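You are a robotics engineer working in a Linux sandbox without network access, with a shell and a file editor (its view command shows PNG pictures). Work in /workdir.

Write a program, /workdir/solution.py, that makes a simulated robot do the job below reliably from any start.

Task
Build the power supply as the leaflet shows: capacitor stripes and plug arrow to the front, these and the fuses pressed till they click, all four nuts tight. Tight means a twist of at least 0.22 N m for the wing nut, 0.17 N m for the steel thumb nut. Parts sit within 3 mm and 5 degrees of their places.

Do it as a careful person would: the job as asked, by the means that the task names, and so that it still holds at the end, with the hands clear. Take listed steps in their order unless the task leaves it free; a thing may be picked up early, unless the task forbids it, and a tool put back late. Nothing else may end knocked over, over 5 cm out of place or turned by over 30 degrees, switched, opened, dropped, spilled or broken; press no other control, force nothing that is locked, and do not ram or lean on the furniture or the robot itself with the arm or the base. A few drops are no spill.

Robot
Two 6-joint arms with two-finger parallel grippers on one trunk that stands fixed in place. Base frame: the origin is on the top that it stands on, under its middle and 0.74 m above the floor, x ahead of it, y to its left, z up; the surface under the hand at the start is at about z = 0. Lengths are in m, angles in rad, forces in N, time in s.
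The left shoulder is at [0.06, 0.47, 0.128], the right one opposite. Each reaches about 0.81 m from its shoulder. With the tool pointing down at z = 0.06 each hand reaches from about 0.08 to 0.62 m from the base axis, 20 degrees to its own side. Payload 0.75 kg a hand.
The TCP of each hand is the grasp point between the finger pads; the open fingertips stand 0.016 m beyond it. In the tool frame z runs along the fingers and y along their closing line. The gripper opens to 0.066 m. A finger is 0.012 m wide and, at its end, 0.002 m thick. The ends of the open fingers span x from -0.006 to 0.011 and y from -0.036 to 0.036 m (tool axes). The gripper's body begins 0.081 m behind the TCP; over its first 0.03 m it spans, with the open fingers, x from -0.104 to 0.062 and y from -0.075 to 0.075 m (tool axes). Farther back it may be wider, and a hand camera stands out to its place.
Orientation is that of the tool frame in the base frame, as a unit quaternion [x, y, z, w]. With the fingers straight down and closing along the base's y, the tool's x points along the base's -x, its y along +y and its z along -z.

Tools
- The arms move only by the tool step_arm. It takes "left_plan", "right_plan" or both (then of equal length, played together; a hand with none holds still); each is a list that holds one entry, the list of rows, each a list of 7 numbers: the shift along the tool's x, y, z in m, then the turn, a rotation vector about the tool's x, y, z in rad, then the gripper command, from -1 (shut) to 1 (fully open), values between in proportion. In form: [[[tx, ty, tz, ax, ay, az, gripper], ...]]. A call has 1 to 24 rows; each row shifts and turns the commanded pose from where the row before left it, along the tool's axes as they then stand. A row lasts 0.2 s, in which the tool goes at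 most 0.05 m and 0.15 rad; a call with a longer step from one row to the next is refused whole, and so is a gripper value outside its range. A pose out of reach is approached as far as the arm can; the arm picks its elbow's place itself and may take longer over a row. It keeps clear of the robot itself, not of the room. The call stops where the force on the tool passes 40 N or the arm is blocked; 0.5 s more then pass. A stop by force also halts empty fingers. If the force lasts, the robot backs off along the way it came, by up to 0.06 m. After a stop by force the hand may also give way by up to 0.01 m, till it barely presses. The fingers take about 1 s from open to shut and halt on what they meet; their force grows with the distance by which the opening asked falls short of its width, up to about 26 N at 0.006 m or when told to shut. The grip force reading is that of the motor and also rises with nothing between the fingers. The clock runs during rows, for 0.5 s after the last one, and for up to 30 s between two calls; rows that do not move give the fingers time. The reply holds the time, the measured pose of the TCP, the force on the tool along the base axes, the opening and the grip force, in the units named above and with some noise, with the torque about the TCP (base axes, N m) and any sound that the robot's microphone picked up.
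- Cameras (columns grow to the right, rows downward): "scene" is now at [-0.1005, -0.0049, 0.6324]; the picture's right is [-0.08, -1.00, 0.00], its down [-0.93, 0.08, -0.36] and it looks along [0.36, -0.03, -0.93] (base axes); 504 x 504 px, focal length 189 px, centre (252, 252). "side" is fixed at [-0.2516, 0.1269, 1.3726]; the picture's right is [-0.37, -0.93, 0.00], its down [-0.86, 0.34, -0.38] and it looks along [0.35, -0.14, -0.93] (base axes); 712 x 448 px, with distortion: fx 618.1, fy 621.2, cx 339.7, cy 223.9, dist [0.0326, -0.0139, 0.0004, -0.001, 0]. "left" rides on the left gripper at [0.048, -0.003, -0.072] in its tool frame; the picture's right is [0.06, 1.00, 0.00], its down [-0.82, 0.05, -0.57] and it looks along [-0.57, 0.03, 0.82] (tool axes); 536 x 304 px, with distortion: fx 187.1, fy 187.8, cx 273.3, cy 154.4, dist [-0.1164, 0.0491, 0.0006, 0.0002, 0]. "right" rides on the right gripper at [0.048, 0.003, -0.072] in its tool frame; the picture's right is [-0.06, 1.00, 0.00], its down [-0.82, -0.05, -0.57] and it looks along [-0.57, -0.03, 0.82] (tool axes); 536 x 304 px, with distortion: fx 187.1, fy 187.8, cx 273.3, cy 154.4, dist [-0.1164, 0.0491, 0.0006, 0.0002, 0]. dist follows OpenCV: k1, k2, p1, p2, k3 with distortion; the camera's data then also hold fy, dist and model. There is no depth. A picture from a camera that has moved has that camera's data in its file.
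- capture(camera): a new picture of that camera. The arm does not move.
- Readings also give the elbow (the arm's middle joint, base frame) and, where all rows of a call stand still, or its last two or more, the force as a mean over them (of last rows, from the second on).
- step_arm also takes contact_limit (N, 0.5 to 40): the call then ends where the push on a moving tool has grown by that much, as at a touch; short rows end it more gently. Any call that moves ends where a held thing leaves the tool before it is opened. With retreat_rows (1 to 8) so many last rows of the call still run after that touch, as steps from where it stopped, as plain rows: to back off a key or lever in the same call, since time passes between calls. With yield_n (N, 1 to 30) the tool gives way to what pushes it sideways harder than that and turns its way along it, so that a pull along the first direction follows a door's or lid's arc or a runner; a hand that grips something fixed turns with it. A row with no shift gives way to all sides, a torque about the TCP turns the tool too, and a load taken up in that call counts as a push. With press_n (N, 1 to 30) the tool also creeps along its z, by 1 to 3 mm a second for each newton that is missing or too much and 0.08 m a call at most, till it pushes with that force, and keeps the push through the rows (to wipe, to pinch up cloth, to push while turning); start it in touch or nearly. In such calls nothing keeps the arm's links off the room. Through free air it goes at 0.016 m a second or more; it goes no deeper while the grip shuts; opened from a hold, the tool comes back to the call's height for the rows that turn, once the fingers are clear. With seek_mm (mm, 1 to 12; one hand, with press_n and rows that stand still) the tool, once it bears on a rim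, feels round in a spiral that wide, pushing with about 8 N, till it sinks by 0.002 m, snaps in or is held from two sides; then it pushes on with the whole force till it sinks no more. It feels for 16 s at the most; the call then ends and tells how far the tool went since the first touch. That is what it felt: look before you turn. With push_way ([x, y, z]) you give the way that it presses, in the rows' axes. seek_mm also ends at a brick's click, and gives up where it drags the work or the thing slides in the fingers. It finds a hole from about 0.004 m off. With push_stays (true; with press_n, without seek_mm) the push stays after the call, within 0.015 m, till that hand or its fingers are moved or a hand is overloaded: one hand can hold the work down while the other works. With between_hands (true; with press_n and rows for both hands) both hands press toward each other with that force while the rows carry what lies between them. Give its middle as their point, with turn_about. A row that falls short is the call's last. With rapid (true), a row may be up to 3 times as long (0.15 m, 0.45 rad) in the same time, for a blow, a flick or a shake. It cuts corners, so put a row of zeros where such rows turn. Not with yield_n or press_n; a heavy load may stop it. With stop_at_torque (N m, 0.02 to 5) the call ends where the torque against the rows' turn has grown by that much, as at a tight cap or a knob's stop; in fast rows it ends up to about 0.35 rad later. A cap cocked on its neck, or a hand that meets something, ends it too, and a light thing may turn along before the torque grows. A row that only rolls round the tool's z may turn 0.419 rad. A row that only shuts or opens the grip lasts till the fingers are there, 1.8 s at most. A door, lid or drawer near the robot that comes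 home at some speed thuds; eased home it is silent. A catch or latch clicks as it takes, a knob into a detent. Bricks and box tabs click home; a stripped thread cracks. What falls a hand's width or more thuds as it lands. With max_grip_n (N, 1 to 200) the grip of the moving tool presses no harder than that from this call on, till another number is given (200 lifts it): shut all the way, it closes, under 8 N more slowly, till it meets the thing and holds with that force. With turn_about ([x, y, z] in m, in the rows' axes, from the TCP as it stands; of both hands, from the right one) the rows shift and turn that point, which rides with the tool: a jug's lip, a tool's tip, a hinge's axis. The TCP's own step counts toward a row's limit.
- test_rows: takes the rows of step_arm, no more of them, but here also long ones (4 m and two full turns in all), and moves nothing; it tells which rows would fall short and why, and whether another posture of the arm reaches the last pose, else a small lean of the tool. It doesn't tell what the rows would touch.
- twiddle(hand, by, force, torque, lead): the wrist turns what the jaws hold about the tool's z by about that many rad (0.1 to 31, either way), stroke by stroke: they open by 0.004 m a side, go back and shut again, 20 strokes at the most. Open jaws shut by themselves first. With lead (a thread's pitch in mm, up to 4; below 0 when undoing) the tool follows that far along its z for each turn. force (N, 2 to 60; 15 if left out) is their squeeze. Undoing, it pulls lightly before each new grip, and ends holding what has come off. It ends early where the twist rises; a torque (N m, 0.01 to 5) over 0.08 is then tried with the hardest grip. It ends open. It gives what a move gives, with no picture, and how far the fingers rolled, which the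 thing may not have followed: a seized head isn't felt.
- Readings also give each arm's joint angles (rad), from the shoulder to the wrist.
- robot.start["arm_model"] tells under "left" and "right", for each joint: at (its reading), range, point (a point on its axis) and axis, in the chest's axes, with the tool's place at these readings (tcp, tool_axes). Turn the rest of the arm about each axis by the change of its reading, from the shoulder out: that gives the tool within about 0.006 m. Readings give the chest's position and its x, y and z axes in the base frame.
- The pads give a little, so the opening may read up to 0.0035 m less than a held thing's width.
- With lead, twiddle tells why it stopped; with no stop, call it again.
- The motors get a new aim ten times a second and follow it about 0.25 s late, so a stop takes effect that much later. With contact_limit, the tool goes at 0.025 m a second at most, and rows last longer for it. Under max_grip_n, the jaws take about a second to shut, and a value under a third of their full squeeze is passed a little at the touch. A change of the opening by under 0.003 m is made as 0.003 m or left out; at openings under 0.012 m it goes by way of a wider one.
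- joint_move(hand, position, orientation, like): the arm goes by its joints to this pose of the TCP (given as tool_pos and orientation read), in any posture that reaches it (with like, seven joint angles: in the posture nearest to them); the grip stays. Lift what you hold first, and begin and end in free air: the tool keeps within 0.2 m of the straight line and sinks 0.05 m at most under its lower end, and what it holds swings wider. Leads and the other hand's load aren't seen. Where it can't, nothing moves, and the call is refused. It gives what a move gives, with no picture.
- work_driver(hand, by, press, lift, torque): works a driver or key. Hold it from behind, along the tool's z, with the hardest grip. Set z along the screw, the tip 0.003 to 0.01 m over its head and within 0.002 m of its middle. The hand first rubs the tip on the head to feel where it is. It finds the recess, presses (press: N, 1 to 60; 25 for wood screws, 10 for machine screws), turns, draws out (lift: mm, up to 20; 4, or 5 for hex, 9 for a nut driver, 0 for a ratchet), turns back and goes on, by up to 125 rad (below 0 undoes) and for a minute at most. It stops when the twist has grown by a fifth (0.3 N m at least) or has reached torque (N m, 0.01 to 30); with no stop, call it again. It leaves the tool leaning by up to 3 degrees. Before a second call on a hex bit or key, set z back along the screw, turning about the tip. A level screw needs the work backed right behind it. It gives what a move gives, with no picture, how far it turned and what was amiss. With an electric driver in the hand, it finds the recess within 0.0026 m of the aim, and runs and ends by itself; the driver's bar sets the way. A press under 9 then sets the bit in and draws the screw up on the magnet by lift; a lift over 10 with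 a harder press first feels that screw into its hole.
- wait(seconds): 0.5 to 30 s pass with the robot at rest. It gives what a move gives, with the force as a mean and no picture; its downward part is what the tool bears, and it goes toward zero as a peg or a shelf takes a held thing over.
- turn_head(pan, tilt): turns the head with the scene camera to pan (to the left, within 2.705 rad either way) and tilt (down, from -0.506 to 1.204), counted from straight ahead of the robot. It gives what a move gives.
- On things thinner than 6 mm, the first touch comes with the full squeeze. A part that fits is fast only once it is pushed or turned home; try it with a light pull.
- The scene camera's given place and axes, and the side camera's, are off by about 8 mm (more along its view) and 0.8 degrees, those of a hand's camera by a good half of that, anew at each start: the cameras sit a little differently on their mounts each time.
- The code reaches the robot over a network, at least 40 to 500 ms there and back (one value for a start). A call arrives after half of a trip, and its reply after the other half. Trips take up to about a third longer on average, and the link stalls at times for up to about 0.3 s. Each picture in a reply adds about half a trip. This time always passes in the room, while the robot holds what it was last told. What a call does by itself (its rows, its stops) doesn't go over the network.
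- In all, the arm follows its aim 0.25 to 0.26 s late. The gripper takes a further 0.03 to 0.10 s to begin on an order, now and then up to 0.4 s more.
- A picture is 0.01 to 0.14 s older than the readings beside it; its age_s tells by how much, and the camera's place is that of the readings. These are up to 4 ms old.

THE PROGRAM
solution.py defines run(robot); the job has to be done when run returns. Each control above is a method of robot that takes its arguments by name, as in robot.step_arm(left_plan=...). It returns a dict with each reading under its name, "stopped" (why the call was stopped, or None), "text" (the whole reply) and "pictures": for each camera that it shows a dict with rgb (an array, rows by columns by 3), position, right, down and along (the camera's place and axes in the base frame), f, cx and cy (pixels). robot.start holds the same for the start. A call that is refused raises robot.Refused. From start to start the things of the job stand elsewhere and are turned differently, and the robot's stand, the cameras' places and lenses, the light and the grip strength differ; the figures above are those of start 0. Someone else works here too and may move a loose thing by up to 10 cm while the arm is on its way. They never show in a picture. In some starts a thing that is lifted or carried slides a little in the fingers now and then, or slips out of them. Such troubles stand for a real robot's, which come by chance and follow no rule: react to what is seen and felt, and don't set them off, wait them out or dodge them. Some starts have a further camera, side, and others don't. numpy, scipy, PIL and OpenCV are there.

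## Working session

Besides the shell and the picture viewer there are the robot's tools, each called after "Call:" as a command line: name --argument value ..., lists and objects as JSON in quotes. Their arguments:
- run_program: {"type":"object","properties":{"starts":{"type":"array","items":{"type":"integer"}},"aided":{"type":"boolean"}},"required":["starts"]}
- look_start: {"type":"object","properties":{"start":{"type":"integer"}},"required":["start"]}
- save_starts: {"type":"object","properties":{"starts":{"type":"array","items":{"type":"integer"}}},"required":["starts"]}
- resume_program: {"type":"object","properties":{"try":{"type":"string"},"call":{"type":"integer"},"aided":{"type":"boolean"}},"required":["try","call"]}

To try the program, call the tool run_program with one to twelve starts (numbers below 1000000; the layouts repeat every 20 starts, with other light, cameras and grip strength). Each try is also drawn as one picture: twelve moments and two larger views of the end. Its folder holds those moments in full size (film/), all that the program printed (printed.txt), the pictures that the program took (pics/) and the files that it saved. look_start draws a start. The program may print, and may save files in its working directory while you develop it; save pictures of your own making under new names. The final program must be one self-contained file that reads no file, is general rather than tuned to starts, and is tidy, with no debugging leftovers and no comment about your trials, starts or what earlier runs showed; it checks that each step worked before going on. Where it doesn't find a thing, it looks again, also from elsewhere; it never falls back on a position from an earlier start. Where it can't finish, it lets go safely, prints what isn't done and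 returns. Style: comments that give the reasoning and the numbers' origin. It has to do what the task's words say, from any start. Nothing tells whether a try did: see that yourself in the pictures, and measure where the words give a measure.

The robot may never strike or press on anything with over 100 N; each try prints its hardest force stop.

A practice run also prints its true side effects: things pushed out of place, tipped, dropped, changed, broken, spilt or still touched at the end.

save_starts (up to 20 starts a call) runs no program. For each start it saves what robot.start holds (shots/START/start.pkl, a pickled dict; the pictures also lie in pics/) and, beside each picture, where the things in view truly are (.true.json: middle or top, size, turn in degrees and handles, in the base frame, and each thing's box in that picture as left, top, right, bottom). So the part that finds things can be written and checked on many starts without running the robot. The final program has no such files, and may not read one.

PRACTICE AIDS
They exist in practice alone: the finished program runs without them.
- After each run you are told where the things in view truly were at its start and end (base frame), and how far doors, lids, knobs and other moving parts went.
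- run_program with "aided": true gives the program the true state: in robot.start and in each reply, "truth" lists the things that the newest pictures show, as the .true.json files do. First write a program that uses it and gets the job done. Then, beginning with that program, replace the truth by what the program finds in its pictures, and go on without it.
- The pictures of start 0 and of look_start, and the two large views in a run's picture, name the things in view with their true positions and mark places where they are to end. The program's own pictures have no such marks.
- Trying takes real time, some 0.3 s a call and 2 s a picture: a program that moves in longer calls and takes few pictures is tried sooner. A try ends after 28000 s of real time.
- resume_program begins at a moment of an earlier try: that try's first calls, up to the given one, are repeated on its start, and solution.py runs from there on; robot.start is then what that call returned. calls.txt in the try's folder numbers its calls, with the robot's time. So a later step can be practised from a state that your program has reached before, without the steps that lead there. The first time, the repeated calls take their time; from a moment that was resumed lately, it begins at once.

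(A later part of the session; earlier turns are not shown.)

```bash
cd /workdir && cat src/e_arm.py src/f_world.py
```

```text
# ---------------------------------------------------------------------------------------------
# The arms.
# ---------------------------------------------------------------------------------------------
MOVING = [0, 1, 3, 4, 5, 6]  # the third of the seven readings is not a joint
# What makes the true hand differ from the read one, with its likely size: the zeros of the six
# joints, the shift and turn of the camera on its mount, and the shift and tilt of the arm's foot.
ERROR_SPREAD = np.array([0.015, 0.008, 0.006, 0.04, 0.04, 0.04, 4, 4, 6, 0.006, 0.006, 0.006,
                         8, 4, 3, 0.006, 0.006, 0.0001])
STIFFNESS = np.array([290, 290, 240, 100, 100, 30.0])  # N m / rad, from force readings against lag
SCATTER = np.array([1.3, 1.9, 2.6, 1.9, 3.4, 2.0]) / 1000  # rad, of where each joint stops after like moves


class Arm:
    """Moves the true tool, given what is known of the errors, in spite of the joints' friction."""

    def __init__(self, robot, hand):
        self.robot, self.hand = robot, hand
        start, model = robot.start, robot.start["arm_model"][hand]
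        chest = pose(1000 * np.array(start["chest position"]), turn(turn_of(np.transpose(start["chest axes"]))))
        self.zero, self.limits = np.array(model["at"])[MOVING], np.array(model["range"])[MOVING]
        self.points = carry(chest, 1000 * np.array(model["point"])[MOVING])
        self.axes = unit(np.array(model["axis"])[MOVING]) @ chest[:3, :3].T
        self.end = chest @ pose(1000 * np.array(model["tcp"]), turn(turn_of(np.transpose(model["tool_axes"]))))
        self.clockwise = np.sign(self.axes[5] @ self.end[:3, 2])  # the way of the last joint that tightens a nut
        self.errors = np.zeros(18)
        self.slot = None  # where its errors lie in the world's covariance
        self.joints = self.zero.copy()
        self.aim = None  # the commanded joints; the robot doesn't tell them
        self.friction = np.ones(6)  # relative to the typical one
        self.sense = np.zeros(6)  # the way each joint was last driven
        self.lag_doubt = np.diag(np.repeat([0, 0.25 ** 2], 6))  # covariance of commanded pose and friction
        self.push = 0.0  # N, with which the tool is to bear down; below 0 for a load
        self.grip = 1.0
        self.mounts = []
        self.read(start)
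        self.lose_aim()

    # Kinematics

    def chain(self, joints):
        """The tool's pose, the joints' axes and points on them, without errors."""
        axes, points, frame = np.zeros((6, 3)), np.zeros((6, 3)), np.eye(4)
        for i, (axis, point) in enumerate(zip(self.axes, self.points)):
            axes[i], points[i] = frame[:3, :3] @ axis, carry(frame, point)
            spin = turn(axis * (joints[i] - self.zero[i]))
            frame = frame @ pose(point - spin @ point, spin)
        return frame @ self.end, axes, points

    def foot(self):
        tilt, shoulder = turn(self.errors[15:]), self.points[1]
        return pose(shoulder - tilt @ shoulder + self.errors[12:15], tilt)

    def tool(self, joints=None):
        """The true pose of the tool at these readings of the joints, or at the present ones."""
        return self.foot() @ self.chain((self.joints if joints is None else joints) + self.errors[:6])[0]

    def mount(self):
        """The true pose of the camera in the tool's frame."""
        told = self.told_mount
        return pose(told[:3, 3] + self.errors[6:9], turn(self.errors[9:12]) @ told[:3, :3])

    def jacobian(self, joints, point):
        """The shift of a point that rides on the tool, and the tool's turn, per turn of each joint."""
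        _, axes, points = self.chain(joints + self.errors[:6])
        axes = axes @ self.foot()[:3, :3].T
        return np.vstack([np.cross(axes, point - carry(self.foot(), points)).T, axes.T])

    def error_jacobian(self, joints, point):
        """The same for a point that rides on the camera, per change of each of the 18 errors."""
        tool, none = self.tool(joints), np.zeros((3, 3))
        axes, eye = tool[:3, :3], carry(tool, self.mount()[:3, 3])
        return np.hstack([self.jacobian(joints, point), np.block([
            [axes, np.cross(axes.T, point - eye).T, np.eye(3), np.cross(np.eye(3), point - self.points[1]).T],
            [none, axes, none, np.eye(3)]])])

    def solve(self, target, joints, true=True):
        """The joint readings, near the given ones, that bring the true (or the read) tool to a pose."""
        offsets = self.errors[:6] if true else 0
        target = inverse(self.foot()) @ target if true else target
        joints = joints + offsets
        for _ in range(40):
            frame, axes, points = self.chain(joints)
            miss = np.r_[target[:3, 3] - frame[:3, 3], turn_of(target[:3, :3] @ frame[:3, :3].T)]
            step = np.linalg.solve(np.vstack([np.cross(axes, frame[:3, 3] - points).T, axes.T]), miss)
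            joints = joints + step / max(1, abs(step).max() / 0.4)
            if abs(step).max() < 1e-4:
                return joints - offsets
        raise Failed(f"out of the {self.hand} arm's reach")

    def posture(self, target):
        """The joints for a pose, with the wrist's roll wound into its range."""
        joints = self.solve(target, self.joints)
        joints[5] = wrapped(joints[5])
        if (joints < self.limits[:, 0] + 0.06).any() or (joints > self.limits[:, 1] - 0.06).any():
            raise Failed(f"out of the {self.hand} arm's reach")
        return joints

    # Readings

    def read(self, reply):
        def get(name):
            return np.array(reply[f"{self.hand}_{name}"], float)

        self.reply = reply
        self.told = pose(1000 * get("tool_pos"), Rotation.from_quat(get("orientation")).as_matrix())
        # The angles are rounded to 1 mrad, half a mm at the tool; the tool's pose refines them.
        coarse = get("joint angles")[MOVING]
        frame, axes, points = self.chain(coarse)
        weight = np.repeat([1 / 0.05, 1 / 0.0008], 3)
        slope = np.vstack([np.cross(axes, frame[:3, 3] - points).T, axes.T]) * weight[:, None]
        miss = np.r_[self.told[:3, 3] - frame[:3, 3], turn_of(self.told[:3, :3] @ frame[:3, :3].T)] * weight
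        self.joints = coarse + np.linalg.solve(slope.T @ slope + np.eye(6) / 0.0004 ** 2, slope.T @ miss)
        self.force = get("mean force" if f"{self.hand}_mean force" in reply else "contact_force")
        self.torque = get("torque")
        self.opening = 1000 * float(get("grip_width"))

    def look(self):
        view = View(self.robot.capture(camera=self.hand)["pictures"][self.hand], self)
        # The camera's told place on the hand: readings are rounded, so all pictures so far are averaged.
        self.mounts.append(inverse(self.told) @ view.told)
        if len(self.mounts) <= SURVEY_VIEWS:
            mean = np.mean(self.mounts, 0)
            self.told_mount = pose(mean[:3, 3], turn(turn_of(mean[:3, :3])))
        return view

    # Motion

    def lag(self, joints):
        """How far each joint's command leads it (rad): for the sag, and for the friction against either way.

        Both were fitted to readings in free air. The shoulder's grow with the weight's lever, for
        which the reaches of elbow and wrist stand.
        """
        frame, axes, points = self.chain(joints)
        lever = (points[2] + points[4] - 2 * points[1]) @ np.cross(axes[1], Z) / 1000
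        sag = np.array([0, 3.3 - 28.6 * lever, -4, 0, 0, 0])
        sag -= self.push * np.cross(axes, frame[:3, 3] - points)[:, 2] / STIFFNESS
        return sag / 1000, np.array([2.5, 5.2 + 13.7 * lever, 6.3, 1.8, 3.9, 2.6]) / 1000

    def command(self, joints, sense):
        sag, friction = self.lag(joints)
        return joints + sag + friction * self.friction * sense

    def send(self, aims, rest=0, **options):
        """Plays commanded joints, one per row, then so many still rows. Tells whether all were played."""
        rows, last = [], self.chain(self.aim)[0]
        for aim in aims:
            frame = self.chain(aim)[0]
            step = inverse(last) @ frame
            shift, spin = step[:3, 3], turn_of(step[:3, :3])
            parts = int(max(length(shift) / 49, length(spin) / 0.149)) + 1  # a row's limits
            for part in range(parts):
                rows.append([*(shift / parts / 1000) @ turn(spin * part / parts), *spin / parts, self.grip])
            last, self.aim = frame, aim.copy()
        return self.play(rows + [[0, 0, 0, 0, 0, 0, self.grip]] * rest, **options)

    def play(self, rows, **options):
        for first in range(0, len(rows), 24):
            plan = [[float(number) for number in row] for row in rows[first:first + 24]]
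            self.read(self.robot.step_arm(**{f"{self.hand}_plan": [plan]}, **options))
            if self.reply["stopped"] or "out of reach" in self.reply["text"]:
                self.lose_aim()
                return False
        return True

    def lose_aim(self):
        """After a stop the robot commands about the pose that it is in."""
        self.sense = np.zeros(6)
        self.aim = self.command(self.joints, self.sense)
        slope = self.jacobian(self.joints, np.zeros(3)) * (0.002, 0.01, 0.006, 0.003, 0.005, 0.005)
        self.lag_doubt[:6, :6] += slope @ slope.T

    def follow(self, path, rest=0, free=True, **options):
        """Drives the joints along a path. Each command leads by the friction against the way ahead."""
        path = np.array([self.joints, *path])
        senses, sense = [], self.sense
        for i in range(1, len(path)):
            ahead = path[min(i + 1, len(path) - 1)] - path[max(i - 2, 0)]
            sense = np.where(abs(ahead) > 0.0012, np.sign(ahead), 0.5 * sense)
            senses.append(sense)
        aims = [self.command(joints, sense) for joints, sense in zip(path[1:], senses)]
        if abs(senses[0] - self.sense)[1:3].max() > 0.6:
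            # The big joints' slack is taken up first, or the wrist would swing out before they start.
            aims.insert(0, self.command(path[0], 0.8 * senses[0]))
        self.sense = sense
        done = self.send(aims, rest, **options)
        if done and free:
            self.learn(path)
        return done

    def learn(self, path):
        """Corrects aim and friction by where the joints came to rest (a Kalman filter).

        Rows are steps from the last commanded pose, so an error in that pose stays one rigid shift and turn.
        """
        twist = self.jacobian(self.joints, np.zeros(3))
        drift = twist * (0.0002 + 0.001 * min(abs(path[-1] - path[0])[:5].max(), 1))
        self.lag_doubt[:6, :6] += drift @ drift.T
        friction = self.lag(self.joints)[1]
        slid = ((self.joints - path[0]) * self.sense > 0.004) & (abs(self.sense) == 1)
        miss = self.aim - self.command(self.joints, self.sense)
        slope = np.hstack([np.linalg.inv(twist), np.diag(friction * self.sense)])
        expected = slope @ self.lag_doubt @ slope.T + np.diag((SCATTER + ~slid * friction) ** 2)
        gain = self.lag_doubt @ slope.T @ np.linalg.inv(expected)
        self.lag_doubt -= gain @ expected @ gain.T
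        self.aim -= slope[:, :6] @ gain[:6] @ miss
        self.friction = np.clip(self.friction + gain[6:] @ miss, 0.4, 2)

    def path(self, targets, step):
        """Joints along straight lines through true tool poses, so many mm apart."""
        path = [self.joints]
        for target in targets:
            first, last = path[-1], self.posture(target)
            start = self.tool(first)[:3, 3]
            count = int(max(length(target[:3, 3] - start) / step, length(last - first) / 0.135)) + 1
            for share in np.arange(1, count) / count:
                guess = first + share * (last - first)
                between = pose(start + share * (target[:3, 3] - start), self.tool(guess)[:3, :3])
                path.append(self.solve(between, guess))
            path.append(last)
        return path[1:]

    def move(self, *targets, step=35, **options):
        return self.follow(self.path(targets, step), **options)

    def roll(self, angle, pace=0.4, rest=0, **options):
        """Turns the last joint alone, above 0 clockwise from above. Tells whether it went all the way."""
        count = int(abs(angle) / pace) + 1
        self.aim[5] += self.clockwise * angle
        return self.play([[0, 0, 0, 0, 0, step, self.grip] for step in [angle / count] * count + [0] * rest], **options)

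    def set_opening(self, opening):
        """Takes effect with the next rows."""
        self.grip = float(np.clip(opening / 33 - 1, -1, 1))


# ---------------------------------------------------------------------------------------------
# What is known of the bench: one Kalman filter over both arms' errors and all things' poses.
# ---------------------------------------------------------------------------------------------
class Thing:
    def __init__(self, kind, slot):
        self.kind, self.slot = kind, slot
        self.pose = None  # in the base frame, or in the tool's frame while an arm holds it; None if lost
        self.holder = None
        self.mounted = False

    def where(self, joints=None):
        return self.holder.tool(joints) @ self.pose if self.holder else self.pose


def spread(level, height, lean, swing):
    """Standard deviations of a thing's pose: along x and y, along z, about x and y, about z."""
    return np.array([level, level, height, lean, lean, swing]) + 1e-6


class Sight:
    """How a thing's edges fit a picture."""

    def __init__(self, step, information, agreeing, expected):
        self.step, self.information = step, information  # the pose's correction, and how well it is known
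        self.agreeing, self.expected = agreeing, expected  # numbers of edge points
        self.share = agreeing / max(expected, 1)


class World:
    JITTER = slice(0, 6)  # what the joints differ by from their readings in one picture
    JITTER_SPREAD = np.array([0.4, 0.4, 0.4, 0.8, 0.8, 1.0]) / 1000
    NOISE = 0.35  # px, of one edge point
    BIAS = 0.25  # px, common to a whole curve: blur and glare make light things look larger
    LEAST = spread(0.08, 0.08, 0.002, 0.001)  # no picture is trusted farther than this

    def __init__(self, arms):
        self.arms, self.things = arms, []
        self.cov = np.zeros((6, 6))
        for arm in arms:
            arm.slot = self._grow(18)
            self.reset(arm.slot, ERROR_SPREAD)

    def _grow(self, size):
        self.cov = np.pad(self.cov, (0, size))
        return slice(len(self.cov) - size, len(self.cov))

    def reset(self, slot, deviations):
        self.cov[slot], self.cov[:, slot] = 0, 0
        self.cov[slot, slot] = np.diag(np.square(deviations))

    def doubt(self, thing, deviations):
        self.cov[thing.slot, thing.slot] += np.diag(np.square(deviations))

    def add(self, kind):
        self.things.append(Thing(kind, self._grow(6)))
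        return self.things[-1]

    def put(self, thing, frame, deviations, holder=None):
        thing.pose, thing.holder = frame, holder
        self.reset(thing.slot, deviations)

    def camera(self, view):
        return view.arm.tool(view.joints) @ view.arm.mount() if view.arm else view.told

    @staticmethod
    def solids_of(kind, frame):
        """Per solid: the matrix from the base frame into its own, its half sizes, whether it is round."""
        into = np.tile(inverse(frame), (len(kind.solids), 1, 1))
        into[:, :3, 3] -= kind.solids[:, :3]
        return into, kind.solids[:, 3:6], kind.solids[:, 6] > 0

    def solids(self, without=()):
        things = [thing for thing in self.things if thing.pose is not None and thing not in without]
        return [np.concatenate(column) for column in zip(*(self.solids_of(t.kind, t.where()) for t in things))]

    @staticmethod
    def hidden(points, eye, solids):
        """Which points have a solid between them and the eye. Solids shrink so as not to hide their own edges."""
        into, half, is_round = solids
        half = np.maximum(half - 0.3, 0.05)[:, None]
        start = points @ into[:, :3, :3].transpose(0, 2, 1) + into[:, None, :3, 3]
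        ray = (into[:, :3, :3] @ eye + into[:, :3, 3])[:, None] - start + 1e-9
        ends = np.stack([(-half - start) / ray, (half - start) / ray])
        enter, leave = ends.min(0).max(-1), ends.max(0).min(-1)
        flat_start, flat_ray = start[..., :2], ray[..., :2]
        nearest = np.clip(-dot(flat_start, flat_ray) / dot(flat_ray, flat_ray), np.maximum(enter, 0), leave)
        within = length(flat_start + nearest[..., None] * flat_ray) < half[..., 0]
        return ((enter < leave) & (leave > 0) & (enter < 1) & (within | ~is_round[:, None])).any(0)

    def clearance(self, points, without=()):
        """The least distance from any of the points to any thing."""
        into, half, is_round = self.solids(without=without)
        local = abs(points @ into[:, :3, :3].transpose(0, 2, 1) + into[:, None, :3, 3])
        beyond = local - half[:, None]
        beyond[is_round, :, 0] = length(local[is_round, :, :2]) - half[is_round, :1]
        beyond[is_round, :, 1] = -99
        return (length(np.maximum(beyond, 0)) + np.minimum(beyond.max(-1), 0)).min()

    def _slope(self, view, thing):
        """How a thing seems to shift and turn along its own axes, per change of each unknown."""
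        frame = thing.where(view.joints)
        seeming = -np.kron(np.eye(2), frame[:3, :3].T) @ view.arm.error_jacobian(view.joints, frame[:3, 3])
        if thing.holder:  # it rides with the tool, so only the camera's mount counts
            seeming[:, :6], seeming[:, 12:] = 0, 0
        slope = np.zeros((6, len(self.cov)))
        slope[:, self.JITTER], slope[:, view.arm.slot], slope[:, thing.slot] = seeming[:, :6], seeming, np.eye(6)
        return slope

    def _edges(self, view, kind, relative, keep):
        """The pixels of the edge points in view, their normals, and how a change of pose moves them along these."""
        point, outward, counts = kind.seen_from(inverse(relative)[:3, 3])
        seen = carry(relative, point)
        pixels = view.pixels(seen)
        keep = keep & counts & view.shows(seen, pixels)
        point, seen, pixels = point[keep], seen[keep], pixels[keep]
        flow = (view.pixels(seen[:, None] + 0.01 * relative[:3, :3].T) - pixels[:, None]) * 100
        normals = unit(np.einsum("na,nak->nk", kind.edges[keep, 3:6], flow))[:, ::-1] * (1, -1)
        normals *= np.sign(np.einsum("na,nak,nk->n", outward[keep], flow, normals))[:, None]
        gain = np.einsum("nak,nk->na", flow, normals)
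        return keep, pixels, normals, np.c_[gain, np.cross(point, gain)]

    def _snap(self, view, kind, relative, open_to_view, stiffness, step, reach):
        """Pulls a shape's edges onto the picture's, from coarse to fine."""
        while True:
            keep, pixels, normals, slope = self._edges(view, kind, nudged(relative, step), open_to_view)
            if len(pixels) < 8:
                return None
            offsets, found = view.edge_offsets(pixels, normals, kind.edges[keep, 9:12], reach)
            goal = offsets + slope @ step
            member = kind.edges[keep, 14] == np.arange(kind.curves)[:, None]
            for scale in (reach / 1.5, reach / 2.5, reach / 3):  # strays count less and less
                noise = max(self.NOISE, reach / 6)
                weight = found / (1 + ((goal - slope @ step) / scale) ** 2) ** 2 / noise ** 2
                weighted = slope.T * weight
                weighted -= (weighted @ member.T / (member @ weight + self.BIAS ** -2)) @ (member * weight)
                step = np.linalg.solve(weighted @ slope + stiffness, weighted @ goal)
            if reach <= 2:
                return Sight(step, weighted @ slope, (found & (abs(goal - slope @ step) < 0.8)).sum(), len(goal))
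            reach = max(2, round(reach * 0.6))

    def sight(self, view, kind, frame, prior, solids):
        """The best fit of a shape near a pose with that covariance; None if too little of it is in view."""
        camera = self.camera(view)
        relative = inverse(camera) @ frame
        points = carry(frame, kind.seen_from(inverse(relative)[:3, 3])[0])
        rays = camera[:3, 3] - points
        # Farther off or flatter, neighbouring edges blur into each other.
        near = (length(rays) < 200 + 2.5 * kind.radius) & (rays[:, 2] > 0.4 * length(rays))
        keep = self._edges(view, kind, relative, near)[0]
        if keep.sum() < 8:
            return None
        open_to_view = near & ~self.hidden(points, camera[:3, 3], solids)
        slope = self._edges(view, kind, relative, open_to_view)[3]
        if len(slope) < 8:
            return None
        blur = np.sqrt(dot(slope @ prior, slope).max())  # px
        reach = int(np.clip(1.5 + 2.5 * blur, 3, 3 + kind.radius / 12))
        # Where the doubt is wider than edges can be told apart, many first guesses compete.
        guesses = np.random.default_rng(0).multivariate_normal(np.zeros(6), prior, int(min(6 * (blur / reach) ** 2, 50)))
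        stiffness = np.linalg.inv(prior)
        sights = [self._snap(view, kind, relative, open_to_view, stiffness, guess, reach)
                  for guess in [np.zeros(6), *guesses]]
        return max(filter(None, sights), key=lambda s: s.agreeing - s.step @ stiffness @ s.step / 4, default=None)

    def measure(self, view, thing, solids=None):
        """Learns from one thing in a picture. True if it is where expected, False if not, None if out of view."""
        slope = self._slope(view, thing)
        prior = slope @ self.cov @ slope.T + np.diag(self.LEAST ** 2)
        sight = self.sight(view, thing.kind, thing.where(view.joints), prior, solids or self.solids())
        TRACE('sight', self, view, thing, sight, prior)
        if sight is None:
            return None
        stiffness = np.linalg.inv(prior)
        if sight.share < 0.5 or sight.agreeing < 8 or sight.step @ stiffness @ sight.step > 30:
            return False
        gain = self.cov @ slope.T @ stiffness
        self.cov -= gain @ (prior - np.linalg.inv(sight.information + stiffness)) @ gain.T
        self._correct(gain @ sight.step, view)
        return True

    def _correct(self, change, view):
        view.joints = view.joints + change[self.JITTER]
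        for arm in self.arms:
            arm.errors += change[arm.slot]
        for thing in self.things:
            if thing.pose is not None:
                thing.pose = nudged(thing.pose, change[thing.slot])

    def observe(self, view):
        """Learns from all things in a hand's picture, the best known first; tells the outcome for each."""
        view.locate()
        self.reset(self.JITTER, self.JITTER_SPREAD)
        solids = self.solids()
        things = [thing for thing in self.things if thing.pose is not None and thing.holder in (None, view.arm)]
        return {thing: self.measure(view, thing, solids) for thing in things}

    def plan_view(self, views, xs, ys, height):
        """The log colours of a level grid, blended from the pictures that see it best, and where any does."""
        grid = np.stack([*np.meshgrid(xs, ys, indexing="ij"), np.full((len(xs), len(ys)), height)], -1)
        total, weights = 0, 0
        for view in views:
            camera = self.camera(view)
            seen = carry(inverse(camera), grid).astype(np.float32)
            pixels = view.pixels(seen)
            distance = length(seen)
            weight = view.shows(seen, pixels) * ((camera[2, 3] - height) / distance) ** 6 * (200 / distance) ** 4
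            total, weights = total + np.log(view.colours(pixels) + 12) * weight[..., None], weights + weight
        return (total / (weights[..., None] + 1e-12)).astype(np.float32), weights > 1e-5

    def candidates(self, views, kind, area, height, count):
        """(score, pose) of the best matches of a kind's marks in a convex area, with its origin at that height."""
        cell = 1.0 if kind.radius < 20 else 2.0
        span = np.arange(-int((kind.radius + 14) / cell), int((kind.radius + 14) / cell) + 1) * cell
        xs, ys = (np.arange(low + span[0], high + span[-1], cell) for low, high in zip(area.min(0), area.max(0)))
        colours, covered = self.plan_view(views, xs, ys, height + kind.face)
        layers = [colours @ mark[0].astype(np.float32) for mark in kind.marks]
        x, y = np.meshgrid(span, span, indexing="ij")
        best, best_angle = np.full(covered.shape, -9.0), np.zeros(covered.shape)
        turns = int(kind.period / min(0.2, 8 / kind.radius)) + 1
        for angle in (np.arange(turns) - turns // 2) * kind.period / turns:
            u, v = x * np.cos(angle) + y * np.sin(angle), y * np.cos(angle) - x * np.sin(angle)
            shares = []
            for layer, (_, high, low, contrast) in zip(layers, kind.marks):
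                kernel = high(u, v) / high(u, v).sum() - low(u, v) / low(u, v).sum()
                shares.append(cv2.filter2D(layer, -1, (kernel / contrast).astype(np.float32)))
            score = 0.8 * np.min(shares, 0) + 0.2 * np.mean(shares, 0)  # every mark has to be there
            best_angle[score > best] = angle
            best = np.maximum(best, score)
        allowed = np.zeros(covered.shape, np.uint8)
        cv2.fillConvexPoly(allowed, np.round((area - (xs[0], ys[0])) / cell)[:, ::-1].astype(np.int32), 1)
        allowed &= cv2.erode(covered.astype(np.uint8), np.ones((len(span) // 2,) * 2))
        best[allowed == 0] = -9
        found = []
        while len(found) < count and best.max() > 0.35:
            i, j = np.unravel_index(best.argmax(), best.shape)
            found.append((best[i, j], pose((xs[i], ys[j], height), turn(Z * best_angle[i, j]))))
            best[np.hypot(xs[:, None] - xs[i], ys - ys[j]) < kind.radius + 3] = -9
        return found
```

```bash
cd /workdir && cat src/g_bench.py src/h_hands.py src/z_run.py; echo ------; cat /tmp/x2.py
```

```text
# ---------------------------------------------------------------------------------------------
# Finding things.
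# ---------------------------------------------------------------------------------------------
# Where each hand looks first: the way from the chassis to the tray's end on its side, and from the
# tray's middle to its back (both 0..1), the TCP's height, the turn toward the chassis and the lean.
# Turns and leans differ widely, since only that tells the errors of the joints from each other.
SURVEY = [(0.15, 0.0, 170, 0.0, 0.0), (0.15, -0.3, 130, -0.6, 0.15), (0.2, 0.3, 120, 0.8, -0.2),
          (0.35, 0.0, 150, 1.5, 0.3), (0.5, 0.5, 120, 0.0, -0.3), (0.5, 0.0, 100, -0.8, 0.0),
          (0.5, -0.55, 100, 0.3, -0.1), (0.8, -0.55, 100, 1.3, 0.0), (0.8, 0.5, 130, 0.6, -0.25),
          (0.8, -0.1, 150, -0.2, 0.1)]
SURVEY_VIEWS = len(SURVEY)
CLEAR_SIGHT = np.array([-0.2, 0.0, 0.98])  # in the tool's frame: the middle of the view beside the fingers
CAMERA_PLACE = np.array([48.0, 0.0, -72.0])
JUST_FOUND = spread(2.0, 0.3, 0.002, 0.15)


class Bench:
    """The robot, and what it sees on the tray."""

    def __init__(self, robot):
        self.robot = robot
        self.arms = [Arm(robot, "left"), Arm(robot, "right")]
        self.world = World(self.arms)
        self.chassis = self.world.add(CHASSIS)
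        self.tray = None  # its four corners

    def find_tray(self):
        """The tray is the largest blue patch in the head's picture, and the chassis lies on it."""
        xs, ys = np.arange(60, 700, 3.0), np.arange(-700, 700, 3.0)
        picture = self.robot.start["pictures"]["scene"]
        for pan, tilt in ((0.0, 1.1), (0.4, 0.9), (-0.4, 0.9), (0.0, 1.1)):
            views = [View(picture)]
            colours, covered = self.world.plan_view(views, xs, ys, FLOOR + 5)
            blue = covered & (colours @ WARM < -0.3) & (colours @ (Z - Y) > 0.13)
            blue = cv2.morphologyEx(blue.astype(np.uint8), cv2.MORPH_CLOSE, np.ones((9, 9)))
            outlines = cv2.findContours(blue, cv2.RETR_EXTERNAL, cv2.CHAIN_APPROX_SIMPLE)[0]
            if outlines:
                corners = cv2.boxPoints(cv2.minAreaRect(max(outlines, key=cv2.contourArea)))
                self.tray = corners[:, ::-1] * 3.0 + (xs[0], ys[0])
                for _, frame in self.world.candidates(views, CHASSIS, self.tray, FLOOR + CHASSIS.rests[0], 1):
                    return frame
            self.robot.turn_head(pan=pan, tilt=tilt)
            picture = self.robot.capture(camera="scene")["pictures"]["scene"]
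        raise Failed("the tray with the chassis was not found")

    def view_from(self, arm, point, height, yaw, lean=0.0):
        """Brings a hand's camera over a point of the tray. Gives its picture in a list, empty if out of reach."""
        axes = turn(Z * yaw) @ turn(-Y * lean) @ DOWN
        eye, ray = axes @ CAMERA_PLACE + Z * height, axes @ CLEAR_SIGHT
        hit = eye + ray * (FLOOR - eye[2]) / ray[2]
        target = pose((*(point[:2] - hit[:2]), height), axes)
        try:
            path = arm.path([target], 40)
        except Failed:
            return []
        arm.follow(path, rest=1)
        return [arm.look()]

    def survey(self):
        """Looks over the tray with both hands, which finds the parts and the arms' errors together."""
        world, frame = self.world, self.find_tray()
        extent = carry(inverse(frame), np.c_[self.tray, np.zeros(4)])
        left, right = self.arms
        ends = {left: extent[:, 1].max(), right: extent[:, 1].min()}
        self.parking = {arm: pose(carry(frame, (-20, 0.85 * end, 170)), DOWN) for arm, end in ends.items()}
        left.move(self.parking[left])
        views = []
        for arm in (right, left):
            for out, back, height, yaw, lean in SURVEY:
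                point = carry(frame, (back * extent[:, 0].max(), out * ends[arm], 0))
                views += self.view_from(arm, point, height, heading(frame) - np.sign(ends[arm]) * yaw, lean)
        self.chassis.pose = frame
        # The errors are too large for one linear step, so the pictures are gone through three
        # times, each time from the result before: twice by the chassis alone, then by all parts.
        for with_parts in (False, False, True):
            for kind in LOOSE_KINDS if with_parts else []:
                self.search([world.add(kind) for _ in range(kind.count)], views, self.tray)
            world.reset(self.chassis.slot, spread(12, 0, 0, 0.04))
            for arm in self.arms:
                world.reset(arm.slot, ERROR_SPREAD)
            confirmed = [view.arm for view in views if world.observe(view)[self.chassis]]
            TRACE('pass', self, views, confirmed)
            if min(confirmed.count(arm) for arm in self.arms) < 3:
                raise Failed("the hands' cameras did not make out the chassis")

    def search(self, things, views, area):
        """Gives lost things of one kind the places where their marks show and their edges fit."""
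        world, kind = self.world, things[0].kind
        solids, found = world.solids(), []
        for rest in kind.rests:
            for score, frame in world.candidates(views, kind, area, FLOOR + rest, kind.count + 12):
                if self.is_free(frame) and len(found) < 2 * len(things) + 6:
                    with_it = [np.concatenate(pair) for pair in zip(solids, world.solids_of(kind, frame))]
                    sights = list(filter(None, (world.sight(view, kind, frame, np.diag(JUST_FOUND ** 2), with_it)
                                                for view in views)))
                    share = sum(s.agreeing for s in sights) / (sum(s.expected for s in sights) + 5)
                    TRACE('candidate', kind, score, share, frame)
                    if share > 0.5:
                        found.append((share + 0.3 * min(score, 1), frame))
        found.sort(key=lambda entry: -entry[0])
        for thing in things:
            for _, frame in found:
                if self.is_free(frame):
                    world.put(thing, frame, JUST_FOUND)
                    break

    def is_free(self, frame):
        """Whether no known thing stands at a pose's spot."""
        return self.world.clearance(frame[:3, 3] + np.arange(-6, 30, 3)[:, None] * Z) > 2



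# ---------------------------------------------------------------------------------------------
# Taking and carrying.
# ---------------------------------------------------------------------------------------------
PINCH = np.array([1.0, 0.0, TIP])  # the middle between the fingertips, in the tool's frame
JUST_TAKEN = spread(0.5, 0.1, 0.005, 0.04)
HELD = spread(0.03, 0.15, 0.003, 0.003)
SLID = spread(0.15, 4.0, 0.05, 0.01)
JUST_PLACED = spread(0.6, 0.5, 0.01, 0.04)


def hand_points(opening):
    """Points on the fingers, which widen and thicken toward their roots, and under the gripper's body."""
    points = [(x, y, -81) for x in (-100, -50, 0, 60) for y in (-75, 0, 75)]
    for rise in (0, 4, 8, 14, 20, 28, 36, 44, 52, 70):
        for x in np.linspace(-2.5 - 0.38 * rise, 7 + 0.25 * rise, 4):
            for y in np.linspace(0, 2.5 + 0.47 * rise, 3) + opening / 2:
                points += [(x, y, TIP - rise), (x, -y, TIP - rise)]
    return np.array(points)


def raised(frame, height):
    return pose(height * Z) @ frame


def spun(frame, angle):
    return frame @ pose(axes=turn(Z * angle))


def spins(period):
    """The turns about z that leave a thing of this period as it was."""
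    return np.arange(0, 2 * np.pi - 0.01, period or np.pi / 12)


class Hands(Bench):
    """Takes things and brings them over their places."""

    def look(self, arm):
        for thing in self.world.things:
            if thing.holder:
                self.world.doubt(thing, HELD)
        self.view = arm.look()
        outcome = self.world.observe(self.view)
        TRACE('look', self, self.view, outcome)
        return outcome

    def merit(self, arm, tool, opening, without):
        """How good a pose is for a hand: first room for the fingers, then a wrist near its usual roll."""
        try:
            roll = arm.posture(tool)[5]
            arm.posture(raised(tool, 50))
        except Failed:
            return -np.inf
        room = self.world.clearance(carry(tool, hand_points(opening)), without)
        return min(room, 8) - abs(heading(tool @ pose(axes=DOWN))) - 20 * max(abs(roll) - 2.6, 0)

    def travel(self, arm, target):
        """Up, across and down, with hand and load over all that stands between."""
        start = arm.tool()
        held = [thing for thing in self.world.things if thing.holder is arm]
        points = np.vstack([hand_points(66), *(carry(t.pose, t.kind.edges[:, :3] * (1, 1, 0)) for t in held)])
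        line = np.linspace(start[:3, 3], target[:3, 3], 2 + int(length(target[:2, 3] - start[:2, 3]) / 10))
        # The tallest loose part is 40 mm high, and may have been moved since it was seen.
        height = FLOOR + 40 + 12 + points[:, 2].max()
        while height < 150 and min(self.world.clearance(points @ end[:3, :3].T + (x, y, height), held)
                                   for x, y, _ in line for end in (start, target)) < 12:
            height += 8
        corners = [raised(end, height - end[2, 3]) for end in (start, target) if end[2, 3] < height - 1]
        if start[2, 3] < height - 1:
            arm.move(corners.pop(0), step=15)
        if not arm.move(*corners, *corners, target, step=25):
            raise Failed("the hand was stopped on its way")

    def pick(self, arm, thing, goal):
        kind, world = thing.kind, self.world
        opening = min(kind.width + 14, 66)
        grasp = pose((0 if 'nut' in kind.name else 1.5, 0, kind.tips + TIP), DOWN)

        def merit(spin):
            there = max(self.merit(arm, spun(goal, spin + more) @ grasp, kind.width + 6, [thing]) for more in spins(kind.period)) if kind.period else 0
            return there + self.merit(arm, spun(thing.pose, spin) @ grasp, opening, [thing])

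        spin = max(spins(kind.period and np.pi), key=merit)

        def target(height=0):
            return raised(pose(thing.pose[:3, 3], turn(Z * (heading(thing.pose) + spin))) @ grasp, height)

        top = (kind.solids[:, 2] + kind.solids[:, 5]).max()
        arm.set_opening(opening)
        self.travel(arm, target(top - kind.tips + 22))
        for height in (top - kind.tips + 6, 0):
            if not self.look(arm)[thing]:
                raise Failed(f"the {kind.name} is not where it was")
            arm.move(target(height), step=5)
            TRACE('say', 'down', kind.name, (inverse(target(height)) @ arm.tool())[:3, 3])
        if not self.look(arm)[thing]:
            raise Failed(f"the {kind.name} is not where it was")
        arm.set_opening(0)
        arm.send([], rest=2)
        held = inverse(arm.tool()) @ thing.pose
        TRACE('say', 'shut', arm.opening, held[:3, 3], arm.force, arm.reply[arm.hand + '_gripper_force'])
        if abs(arm.opening - kind.width + 1.5) > 3:
            raise Failed(f"the fingers missed the {kind.name}")
        held[1, 3] = 0
        world.put(thing, held, JUST_TAKEN, arm)
        seen = self.look(arm)[thing]
        TRACE('say', 'taken', seen, thing.pose[:3, 3])
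        world.reset(thing.slot, HELD)
        arm.push = -3.0 if kind is TRANSFORMER else 0
        arm.move(raised(arm.tool(), 25), step=4)
        seen = self.look(arm)[thing]
        TRACE('say', 'lifted', seen, arm.opening, thing.pose[:3, 3], turn_of(held[:3, :3].T @ thing.pose[:3, :3]) * 57.3)

    def check_hold(self, arm, thing):
        before = thing.pose
        seen = self.look(arm)[thing]
        if not seen:
            self.world.doubt(thing, SLID)
            seen = self.world.measure(self.view, thing), 'slid'
        TRACE('say', 'hold', seen, arm.opening, thing.pose[:3, 3], turn_of(before[:3, :3].T @ thing.pose[:3, :3]) * 57.3)
        if abs(arm.opening - thing.kind.width + 1.5) > 3:
            raise Failed(f"the {thing.kind.name} slipped out")

    def bring(self, arm, thing, base, place, entry, wound=False):
        """Brings the held thing to just over the height at which it meets what takes it."""
        kind = thing.kind
        spin = max(spins(kind.period), key=lambda spin: self.merit(
            arm, spun(base.pose @ place, spin) @ inverse(thing.pose), kind.width + 6, [thing, base]))
        if wound:
            def roll(spin):
                roll = arm.clockwise * wrapped(arm.solve(spun(base.pose @ place, spin) @ inverse(thing.pose), arm.joints)[5])
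                return roll if roll > -2.85 else 9
            spin = min(spins(0), key=roll)

        def target(height=0):
            return raised(spun(base.pose @ place, spin), height) @ inverse(thing.pose)

        self.travel(arm, target(entry + 22))
        for height, step in ((entry + 12, 4), (entry + 4, 2)):
            self.check_hold(arm, thing)
            arm.move(target(height), step=step)
            TRACE('say', 'over', kind.name, thing.where()[:3, 3] - (base.pose @ place)[:3, 3] - Z * height, arm.force)
        self.check_hold(arm, thing)
        return target

    def lower(self, arm, thing, target, end):
        """Down to so many mm over the seat, in steps so short that an edge in the way meets only some N."""
        def height():
            return arm.tool()[2, 3] - target()[2, 3]

        misses = 0
        while height() > end + 1.0:
            goal = max(height() - 4, end - 1)
            arm.move(target(goal), step=1.7, free=False)
            TRACE('say', 'lower', goal, thing.where()[:3, 3] - (target(goal) @ thing.pose)[:3, 3], arm.force)
            if height() > goal + 2:
                misses += 1
                if misses > 5:
                    return False
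                arm.move(target(height() + 4), step=2, free=False)
                self.check_hold(arm, thing)
        return True

    def release(self, arm, thing, frame):
        arm.set_opening(thing.kind.width + 7)
        arm.send([], rest=2)
        self.world.put(thing, frame, JUST_PLACED)
        arm.push = 0
        arm.move(raised(arm.tool(), 30), step=6)
        seen = self.look(arm)[thing]
        TRACE('say', 'released', seen, (inverse(frame) @ thing.pose)[:3, 3])

def run(robot):
    Bench(robot).survey()
------
def experiment(robot):
    b=Hands(robot)
    b.survey()
    left,right=b.arms;C=b.chassis
    def of(k):return [t for t in b.world.things if t.kind is k and t.pose is not None]
    def start(arm,t,base,place,entry,w=False):
        TRACE('say','=====',t.kind.name)
        for i in range(3):
            p=t.pose[:3,3]
            try:
                b.pick(arm,t,base.pose@place);return b.bring(arm,t,base,place,entry,w)
            except Failed as e:
                TRACE('say','FAILED',e);t.pose=None;t.holder=None;arm.push=0;arm.set_opening(66);arm.move(raised(arm.tool(),50))
                views=[v for d in(-50,0,50) for v in b.view_from(arm,p+X*d,130,0)]
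                b.search([t],views,p[:2]+np.array([[1,1],[1,-1],[-1,-1],[-1,1]])*110)
                for v in views:b.world.observe(v)
        raise Failed
    def off(arm,t,target):return t.where()[:3,3]-(target()@t.pose)[:3,3]
    def thread(arm,t,place,top,gap):
        target=start(arm,t,C,place,top-place[2,3])
        b.lower(arm,t,target,gap)
        b.release(arm,t,target()@t.pose)
    def nut(arm,t,place,top,hard):
        entry=top-place[2,3];target=start(arm,t,C,place,entry,True)
        for h in (entry,entry-3,entry-5):
            arm.move(target(h),step=1.5,free=False);TRACE('say','nut',h,off(arm,t,target),arm.force,arm.torque)
        b.look(arm)
        for i in range(22):
            ok=arm.roll(2.0-arm.clockwise*arm.joints[5],stop_at_torque=0.12);TRACE('say','roll',i,arm.joints[5],(arm.tool()-target0)[:3,3] if i else off(arm,t,target),arm.force,arm.torque[2],arm.opening)
            if i==0:target0=target()
            if not ok:break
            arm.set_opening(t.kind.width+10);arm.follow([arm.joints],free=False)
            if i==0:b.world.put(t,t.where(),spread(.3,1,0,0.05))
            else:t.pose=spun(t.pose,-np.pi);b.world.doubt(t,spread(0,1,0,.05))
            arm.roll(-(t.kind.period or 4.7));arm.move(pose((*(C.pose@place)[:2,3],target0[2,3]+2),turn(Z*(heading(arm.tool())+np.pi))@DOWN))
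            TRACE('say','   seen',b.look(arm)[t],(inverse(C.pose@place)@t.pose)[:3,3],wrapped(heading(t.pose)-heading(arm.tool()),np.pi))
            arm.set_opening(0);arm.send([],rest=1)
        for i in range(14):
            arm.roll(0.06,rest=2);TRACE('say','tight',arm.joints[5],arm.torque[2],arm.opening)
            if abs(arm.torque[2])>(2 if hard else .35):break
        arm.look()
        b.release(arm,t,t.pose)
    def press(arm,t,place,entry,top):
        target=start(arm,t,B,place,entry)
        for h in np.arange(entry,-1,-3):
            arm.move(target(h),step=1.5,free=False);TRACE('say','in',h,off(arm,t,target),arm.force)
            if off(arm,t,target)[2]>h+2:break
        for F in (5,10,15,20):
            arm.push=F;arm.move(target(off(arm,t,target)[2]-1),free=False,rest=2);TRACE('say','push',F,off(arm,t,target),arm.force);arm.look()
        arm.push=0;arm.move(target(off(arm,t,target)[2]),free=False)
        b.release(arm,t,target()@t.pose);arm.set_opening(0);arm.send([],rest=1)
        T=pose((B.pose@place)[:3,3]+Z*(top+TIP),arm.tool()[:3,:3])
        arm.move(raised(T,10));arm.move(raised(T,0),step=1.5,free=False)
        for F in (0,10,18,26):
            arm.push=F;arm.move(raised(T,arm.tool()[2,3]-T[2,3]-1),free=False,rest=2);TRACE('say','tips',F,arm.tool()[:3,3]-T[:3,3],arm.force)
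        arm.push=0;arm.move(raised(T,20),step=5);arm.set_opening(66);arm.send([],rest=1);TRACE('say','end',b.look(arm)[t],(inverse(B.pose@place)@t.pose)[:3,3])
    B=of(BOARD)[0];S=[(x,y-39) for x,y in CORNERS]
    if PART!=1:
        for kind,z,gap in ((PAD,0,5),(TRANSFORMER,3,0),(DISC,30,4)):
            for t,xy in zip(of(kind),BOLTS):thread(left,t,pose((*xy,z)),BOLT_TOP,gap)
        for t,xy,own in zip(of(WING_NUT),BOLTS,(1,0)):nut(left,t,pose((*xy,34)),BOLT_TOP,own)
        b.travel(left,b.parking[left])
    if PART:
        left.move(b.parking[left])
        for t,xy,top in zip(of(SPACER),S,STUD_TOPS):thread(right,t,pose((*xy,0)),top,0)
        thread(right,B,pose(BOARD_PLACE),24,0)
        for t,xy,own in zip(of(THUMB_NUT),S,(0,1)):nut(right,t,pose((*xy,15.8)),24,own)
        for t,xy in zip(of(FUSE),FUSE_CLIPS):press(right,t,pose((*xy,6),turn(Z*np.pi/2)),7,3)
        for t,xy in zip(of(CAPACITOR),CAPACITOR_RINGS):press(right,t,pose((*xy,1.8)),5,40)
        press(right,of(PLUG)[0],pose((*PLUG_SOCKET,1.8)),7,22)
        b.travel(right,b.parking[right])
PART=2
```

```bash
cd /workdir && cat dev/build.py dev/tail.py dev/replay.py dev/calls.py dev/speed.py /tmp/r1.py /tmp/r2.py; ls runs; ls runs/013_start5 | head; df -h /workdir | tail -1
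```

```text
"""build.py [dev tail file] : joins src/*.py into solution.py (dev build with log, or final without)"""
import sys,glob,re
def source():
    return ''.join(open(f).read() for f in sorted(glob.glob('/workdir/src/*.py')))
if __name__=='__main__':
    s=source()
    if len(sys.argv)>1: s+=open('/workdir/dev/tail.py').read()+(open(sys.argv[1]).read() if sys.argv[1]!='-' else '')
    else: s=re.sub(r'^ *TRACE\(.*\n','',s,flags=re.M).rstrip()+'\n'
    open('/workdir/solution.py','w').write(s);compile(s,'solution.py','exec');print(len(s.split('\n')),'lines')

# ======== development only ========
import pickle, traceback, time
np.set_printoptions(precision=2, suppress=True, linewidth=170)
LOG = []
HOOKS = {}
SAID = []
def TRACE(what, *a):
    if what in HOOKS: HOOKS[what](*a)
    elif what == 'say': SAID.append(' '.join(map(str, [f'[{len(LOG)} {NOW[0]:.0f}s]', *[round(float(x), 2) if isinstance(x, (float, np.floating)) else x for x in a]])))
NOW = [0]
class Logged:
    def __init__(s, robot): s.r = robot; s.start = robot.start; s.Refused = robot.Refused
    def __getstate__(s): return {}
    def __getattr__(s, name):
        if name.startswith('__') or name == 'r': raise AttributeError(name)
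        def call(**k):
            o = getattr(s.r, name)(**k)
            e = dict(o); e['pictures'] = {c: {a: b for a, b in p.items() if a != 'rgb'} for c, p in o.get('pictures', {}).items()}
            LOG.append((name, k, e)); NOW[0] = o.get('time_s', NOW[0])
            odd = [l for l in o['text'].split('\n') if not l.startswith(('time_s', 'left_', 'right_', 'left joints allow', 'right joints allow', 'chest', 'head', 'stops so far'))]
            if odd and name != 'capture': TRACE('say', '   >>', ' | '.join(odd)[:400])
            return o
        return call
_run = run
def run(robot):
    r = Logged(robot)
    try: globals().get('experiment', _run)(r)
    except Exception: SAID.append(traceback.format_exc()); print(SAID[-1][-300:])
    finally:
        if type(robot).__name__ != 'Fake':
            pickle.dump((robot.start, LOG), open('log.pkl', 'wb')); open('said.txt', 'w').write('\n'.join(SAID) + '\n')
    print('end', len(LOG), NOW[0], round(time.process_time()))
"""replays a try's replies to the present source"""
import sys,pickle,cv2,numpy as np
sys.path.insert(0,'/workdir/dev')
from build import source
from mont import mont
class End(BaseException):pass
class Fake:
    replay=True
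    class Refused(Exception):pass
    def __init__(s,run,upto=1e9):
        s.d=f'/workdir/runs/{run}';s.start,s.log=pickle.load(open(s.d+'/log.pkl','rb'));s.i=0;s.upto=upto
        import os;s.pics=sorted([f for f in os.listdir(s.d+'/pics') if f.endswith('png') and not f.startswith('000')],key=lambda f:int(f.split('_')[0]))
        s.pics=s.pics[len(s.pics)-sum(len(e[2]['pictures']) for e in s.log):]
    def __getattr__(s,name):
        def call(**k):
            if s.i>=min(len(s.log),s.upto) or s.log[s.i][0]!=name:print('replay ends at',s.i,name);raise End
            o=s.log[s.i][2];s.i+=1
            for c,p in o['pictures'].items():p['rgb']=cv2.imread(f'{s.d}/pics/{s.pics.pop(0)}')[...,::-1]
            return o
        return call
def load(extra=None):
    G={'__name__':'solution'};s=source()+open('/workdir/dev/tail.py').read()+(open(extra).read() if extra else '');open('/tmp/replay_src.py','w').write(s);exec(compile(s,'/tmp/replay_src.py','exec'),G);return G
def play(G,run,upto=1e9):
    try:G['run'](Fake(run,upto))
    except End:pass
def overlay(G,world,view,things=None,sc=2,zoom=None):
    o=cv2.resize(view.rgb.astype(np.uint8)[...,::-1],None,fx=sc,fy=sc,interpolation=cv2.INTER_CUBIC);cam=world.camera(view);sol=world.solids();c=None
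    for t in things or world.things:
        if t.pose is None:continue
        f=t.where(view.joints if t.holder is view.arm else None);rel=G['inverse'](cam)@f
        P=G['carry'](f,t.kind.seen_from(G['inverse'](rel)[:3,3])[0]);keep,u,n,_=world._edges(view,t.kind,rel,~world.hidden(P,cam[:3,3],sol))
        if t is zoom:c=view.pixels(G['carry'](rel,[0,0,t.kind.face*.6]))
        if not len(u):continue
        off,ok=view.edge_offsets(u,n,t.kind.edges[keep,9:12],2)
        for p,g in zip((u+.5)*sc-.5,ok&(abs(off)<.8)):cv2.circle(o,(int(p[0]+.5),int(p[1]+.5)),1,(0,255,0) if g else (255,0,255),-1)
    if c is not None:o=cv2.getRectSubPix(o,(400,400),tuple(float(x) for x in (c+.5)*sc))
    return np.ascontiguousarray(o[::-1,::-1])
def load_run(run):
    G={'__name__':'solution'};f=f'/workdir/runs/{run}/solution.py';exec(compile(open(f).read(),f,'exec'),G);return G
def truth(G):
    for n,k,o in G['LOG'][::-1]:
        if o.get('truth'):return o['truth']
import sys,pickle
s,L=pickle.load(open(f'/workdir/runs/{sys.argv[1]}/log.pkl','rb'))
for i in range(int(sys.argv[2]),min(len(L),int(sys.argv[3]))+1):
    n,k,o=L[i-1]
    if n=='capture':continue
    h='left' if 'left_plan' in k or k.get('hand')=='left' else 'right'
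    print(i,n[:4],len(k.get(h+'_plan',[[]])[0]),o['time_s'],*[o[h+'_'+x] for x in('tool_pos','contact_force','torque','grip_width','gripper_force')],o['stopped'] or '')
import sys,os,pickle
d=f'/workdir/runs/{sys.argv[1]}';s,L=pickle.load(open(d+'/log.pkl','rb'))
P=sorted([f for f in os.listdir(d+'/pics') if f.endswith('png') and not f.startswith('000')],key=lambda f:int(f.split('_')[0]))
T=[];t=0
for i,(n,k,o) in enumerate(L):
    t=o.get('time_s',t)
    if n=='capture':T.append((i,t))
m=[os.path.getmtime(f'{d}/pics/{p}') for p in P];t0=os.path.getmtime(d+'/solution.py')
print([(T[i][0],int(T[i][1]),int(m[i]-t0)) for i in range(0,min(len(T),len(m)),max(1,len(T)//14))],len(T),int(os.path.getmtime(d+'/log.pkl')-t0))
import sys;sys.path.insert(0,'/workdir/dev')
from replay import *
G=load()
S={}
def cand(kind,score,share,frame):
    if kind.name in('fuse','capacitor') or share>0.3:print(kind.name,round(score,2),round(share,2),frame[:3,3],np.degrees(G['heading'](frame)).round())
G['HOOKS']['candidate']=cand
def ps(b,v,c):S['b']=b;S['v']=v
G['HOOKS']['pass']=ps
play(G,sys.argv[1])
b=S['b']
ims=[overlay(G,b.world,v) for v in S['v'][4:10]]
cv2.imwrite('/tmp/o.png',np.vstack([np.hstack(ims[i:i+2]) for i in (0,2,4)]))
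import sys;sys.path.insert(0,'/workdir/dev')
from replay import *
G=load_run(sys.argv[1]);want=[int(x) for x in sys.argv[2:]];ims=[]
def look(b,v,out):
    n=len(G['LOG'])
    if n in want:
        o=overlay(G,b.world,v,sc=2)[60:500,310:750].copy();cv2.putText(o,str(n),(5,25),0,1,(0,255,255),2);ims.append(o)
        print(n,[(t["name"],t["centre"],t["tilt"]) for t in truth(G) if np.linalg.norm(np.array(t["centre"])*1e3-v.arm.tool()[:3,3])<45])
G['HOOKS']['look']=look
play(G,sys.argv[1],max(want))
while len(ims)%3:ims.append(ims[0]*0)
cv2.imwrite('/tmp/o.png',np.vstack([np.hstack(ims[i:i+3]) for i in range(0,len(ims),3)]))
002_start1
003_start0
004_start0
005_start0
005_start1
005_start2
005_start3
006_start1
006_start3
006_start4
007_start0
007_start1
007_start2
007_start3
008_start0
008_start1
008_start2
008_start3
009_start0
010_start0
011_start2
012_start2
012_start3
013_start2
013_start3
013_start5
calls.txt
film
film.png
log.pkl
pics
printed.txt
said.txt
solution.py
/dev/vda        252G  3.3G   78G   4% /
```

```bash
cd /workdir && grep -n "=====" runs/013_start5/said.txt | awk '{print $1,$2,$4,$5}' | tr '\n' ';'; echo; sed -n '1,40p' runs/013_start5/said.txt | cut -c1-150
```

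```text
1:[41 75s] pad ;25:[73 139s] pad ;47:[104 178s] transformer ;70:[136 220s] transformer ;94:[169 263s] clamp disc;108:[192 293s] clamp disc;123:[215 324s] wing nut;176:[321 481s] wing nut;207:[364 545s] spacer ;226:[391 580s] spacer ;246:[420 616s] spacer ;269:[454 659s] spacer ;288:[482 694s] board ;303:[506 725s] thumb nut;350:[596 865s] thumb nut;397:[687 1009s] fuse ;422:[731 1069s] fuse ;446:[775 1128s] capacitor ;470:[818 1184s] capacitor ;494:[859 1235s] plug ;
[41 75s] ===== pad
[44 104s] down pad [-0.39 -0.04 -0.6 ]
[46 106s] down pad [-0.53 -0.66 -0.51]
[48 107s] shut 50.7 [ 1.55  0.4  11.34] [-0.83  0.15  2.47] 32.1
[49 107s] taken True [ 1.46  0.12 11.37]
[51 110s] lifted True 50.7 [ 1.46  0.12 11.39] [-0.06 -0.16 -0.  ]
[54 115s] hold True 50.7 [ 1.45  0.12 11.44] [-0.07 -0.15 -0.  ]
[55 117s] over pad [ 0.67  0.98 -0.4 ] [ 0.1 -0.9  2.5]
[56 117s] hold True 50.7 [ 1.44  0.12 11.51] [ 0.   -0.13 -0.  ]
[57 119s] over pad [ 0.87  0.22 -0.07] [0.  0.5 1.5]
[58 119s] hold True 50.7 [ 1.43  0.11 11.52] [ 0.07 -0.01  0.  ]
[59 121s] lower 40.59 [0.02 0.71 0.06] [ 0.3 -0.7  1.4]
[60 122s] lower 36.65 [ 0.2   0.62 -0.49] [0.4 0.3 2. ]
[61 124s] lower 32.16 [0.32 1.08 0.26] [ 0.5 -0.9  1.6]
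[62 125s] lower 28.42 [0.27 0.62 0.42] [ 0.7 -0.3  0.7]
[63 126s] lower 24.84 [0.32 1.13 0.81] [ 0.  -0.1  2.5]
[64 128s] lower 21.65 [0.27 0.98 0.22] [ 0.  -0.4  1.6]
[65 129s] lower 17.88 [0.24 1.09 1.06] [-0.2  0.1  1. ]
[66 130s] lower 14.94 [0.26 0.94 0.95] [ 0.  -1.1  1.8]
[67 132s] lower 11.89 [0.25 0.93 1.99] [-0.4 -0.1  1.3]
[68 133s] lower 9.89 [0.3  0.71 0.72] [0.4 0.3 2. ]
[69 134s] lower 6.61 [0.44 0.43 0.42] [-0.2 -1.4  1.3]
[70 136s] lower 4 [0.2  1.19 0.03] [ 0.4 -0.8  1.9]
[73 139s] released True [ 0.07  0.57 -0.41]
[73 139s] ===== pad
[77 145s] down pad [ 0.24  0.13 -0.89]
[79 147s] down pad [ 0.18  0.39 -1.27]
[81 149s] shut 50.7 [ 0.97 -0.05 12.62] [-0.91  0.93  5.75] 31.5
[82 149s] taken True [ 0.86  0.06 12.66]
[84 152s] lifted True 50.7 [ 0.85  0.06 12.73] [ 0.11  0.01 -0.  ]
[87 156s] hold True 50.7 [ 0.84  0.08 12.81] [-0.14 -0.23  0.  ]
[88 158s] over pad [ 1.16 -0.34  1.77] [0.8 0.2 2. ]
[89 158s] hold True 50.7 [ 0.83  0.09 12.89] [-0.12 -0.21 -0.  ]
[90 160s] over pad [ 0.15  1.42 -0.95] [ 0.3 -1.   1.5]
[91 160s] hold True 50.7 [ 0.82  0.11 12.97] [-0.18 -0.09  0.  ]
[92 162s] lower 39.65 [ 0.72  0.79 -0.73] [0.4 0.2 1.8]
[93 163s] lower 34.92 [ 0.57  0.63 -0.15] [ 1.  -0.7  1.9]
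[94 164s] lower 30.77 [0.43 0.93 0.6 ] [ 0.  -0.7  1.8]
[95 166s] lower 27.37 [0.67 0.81 0.61] [ 0.4 -0.1  1.7]
[96 167s] lower 23.98 [0.66 0.81 0.51] [0. 0. 1.]
```

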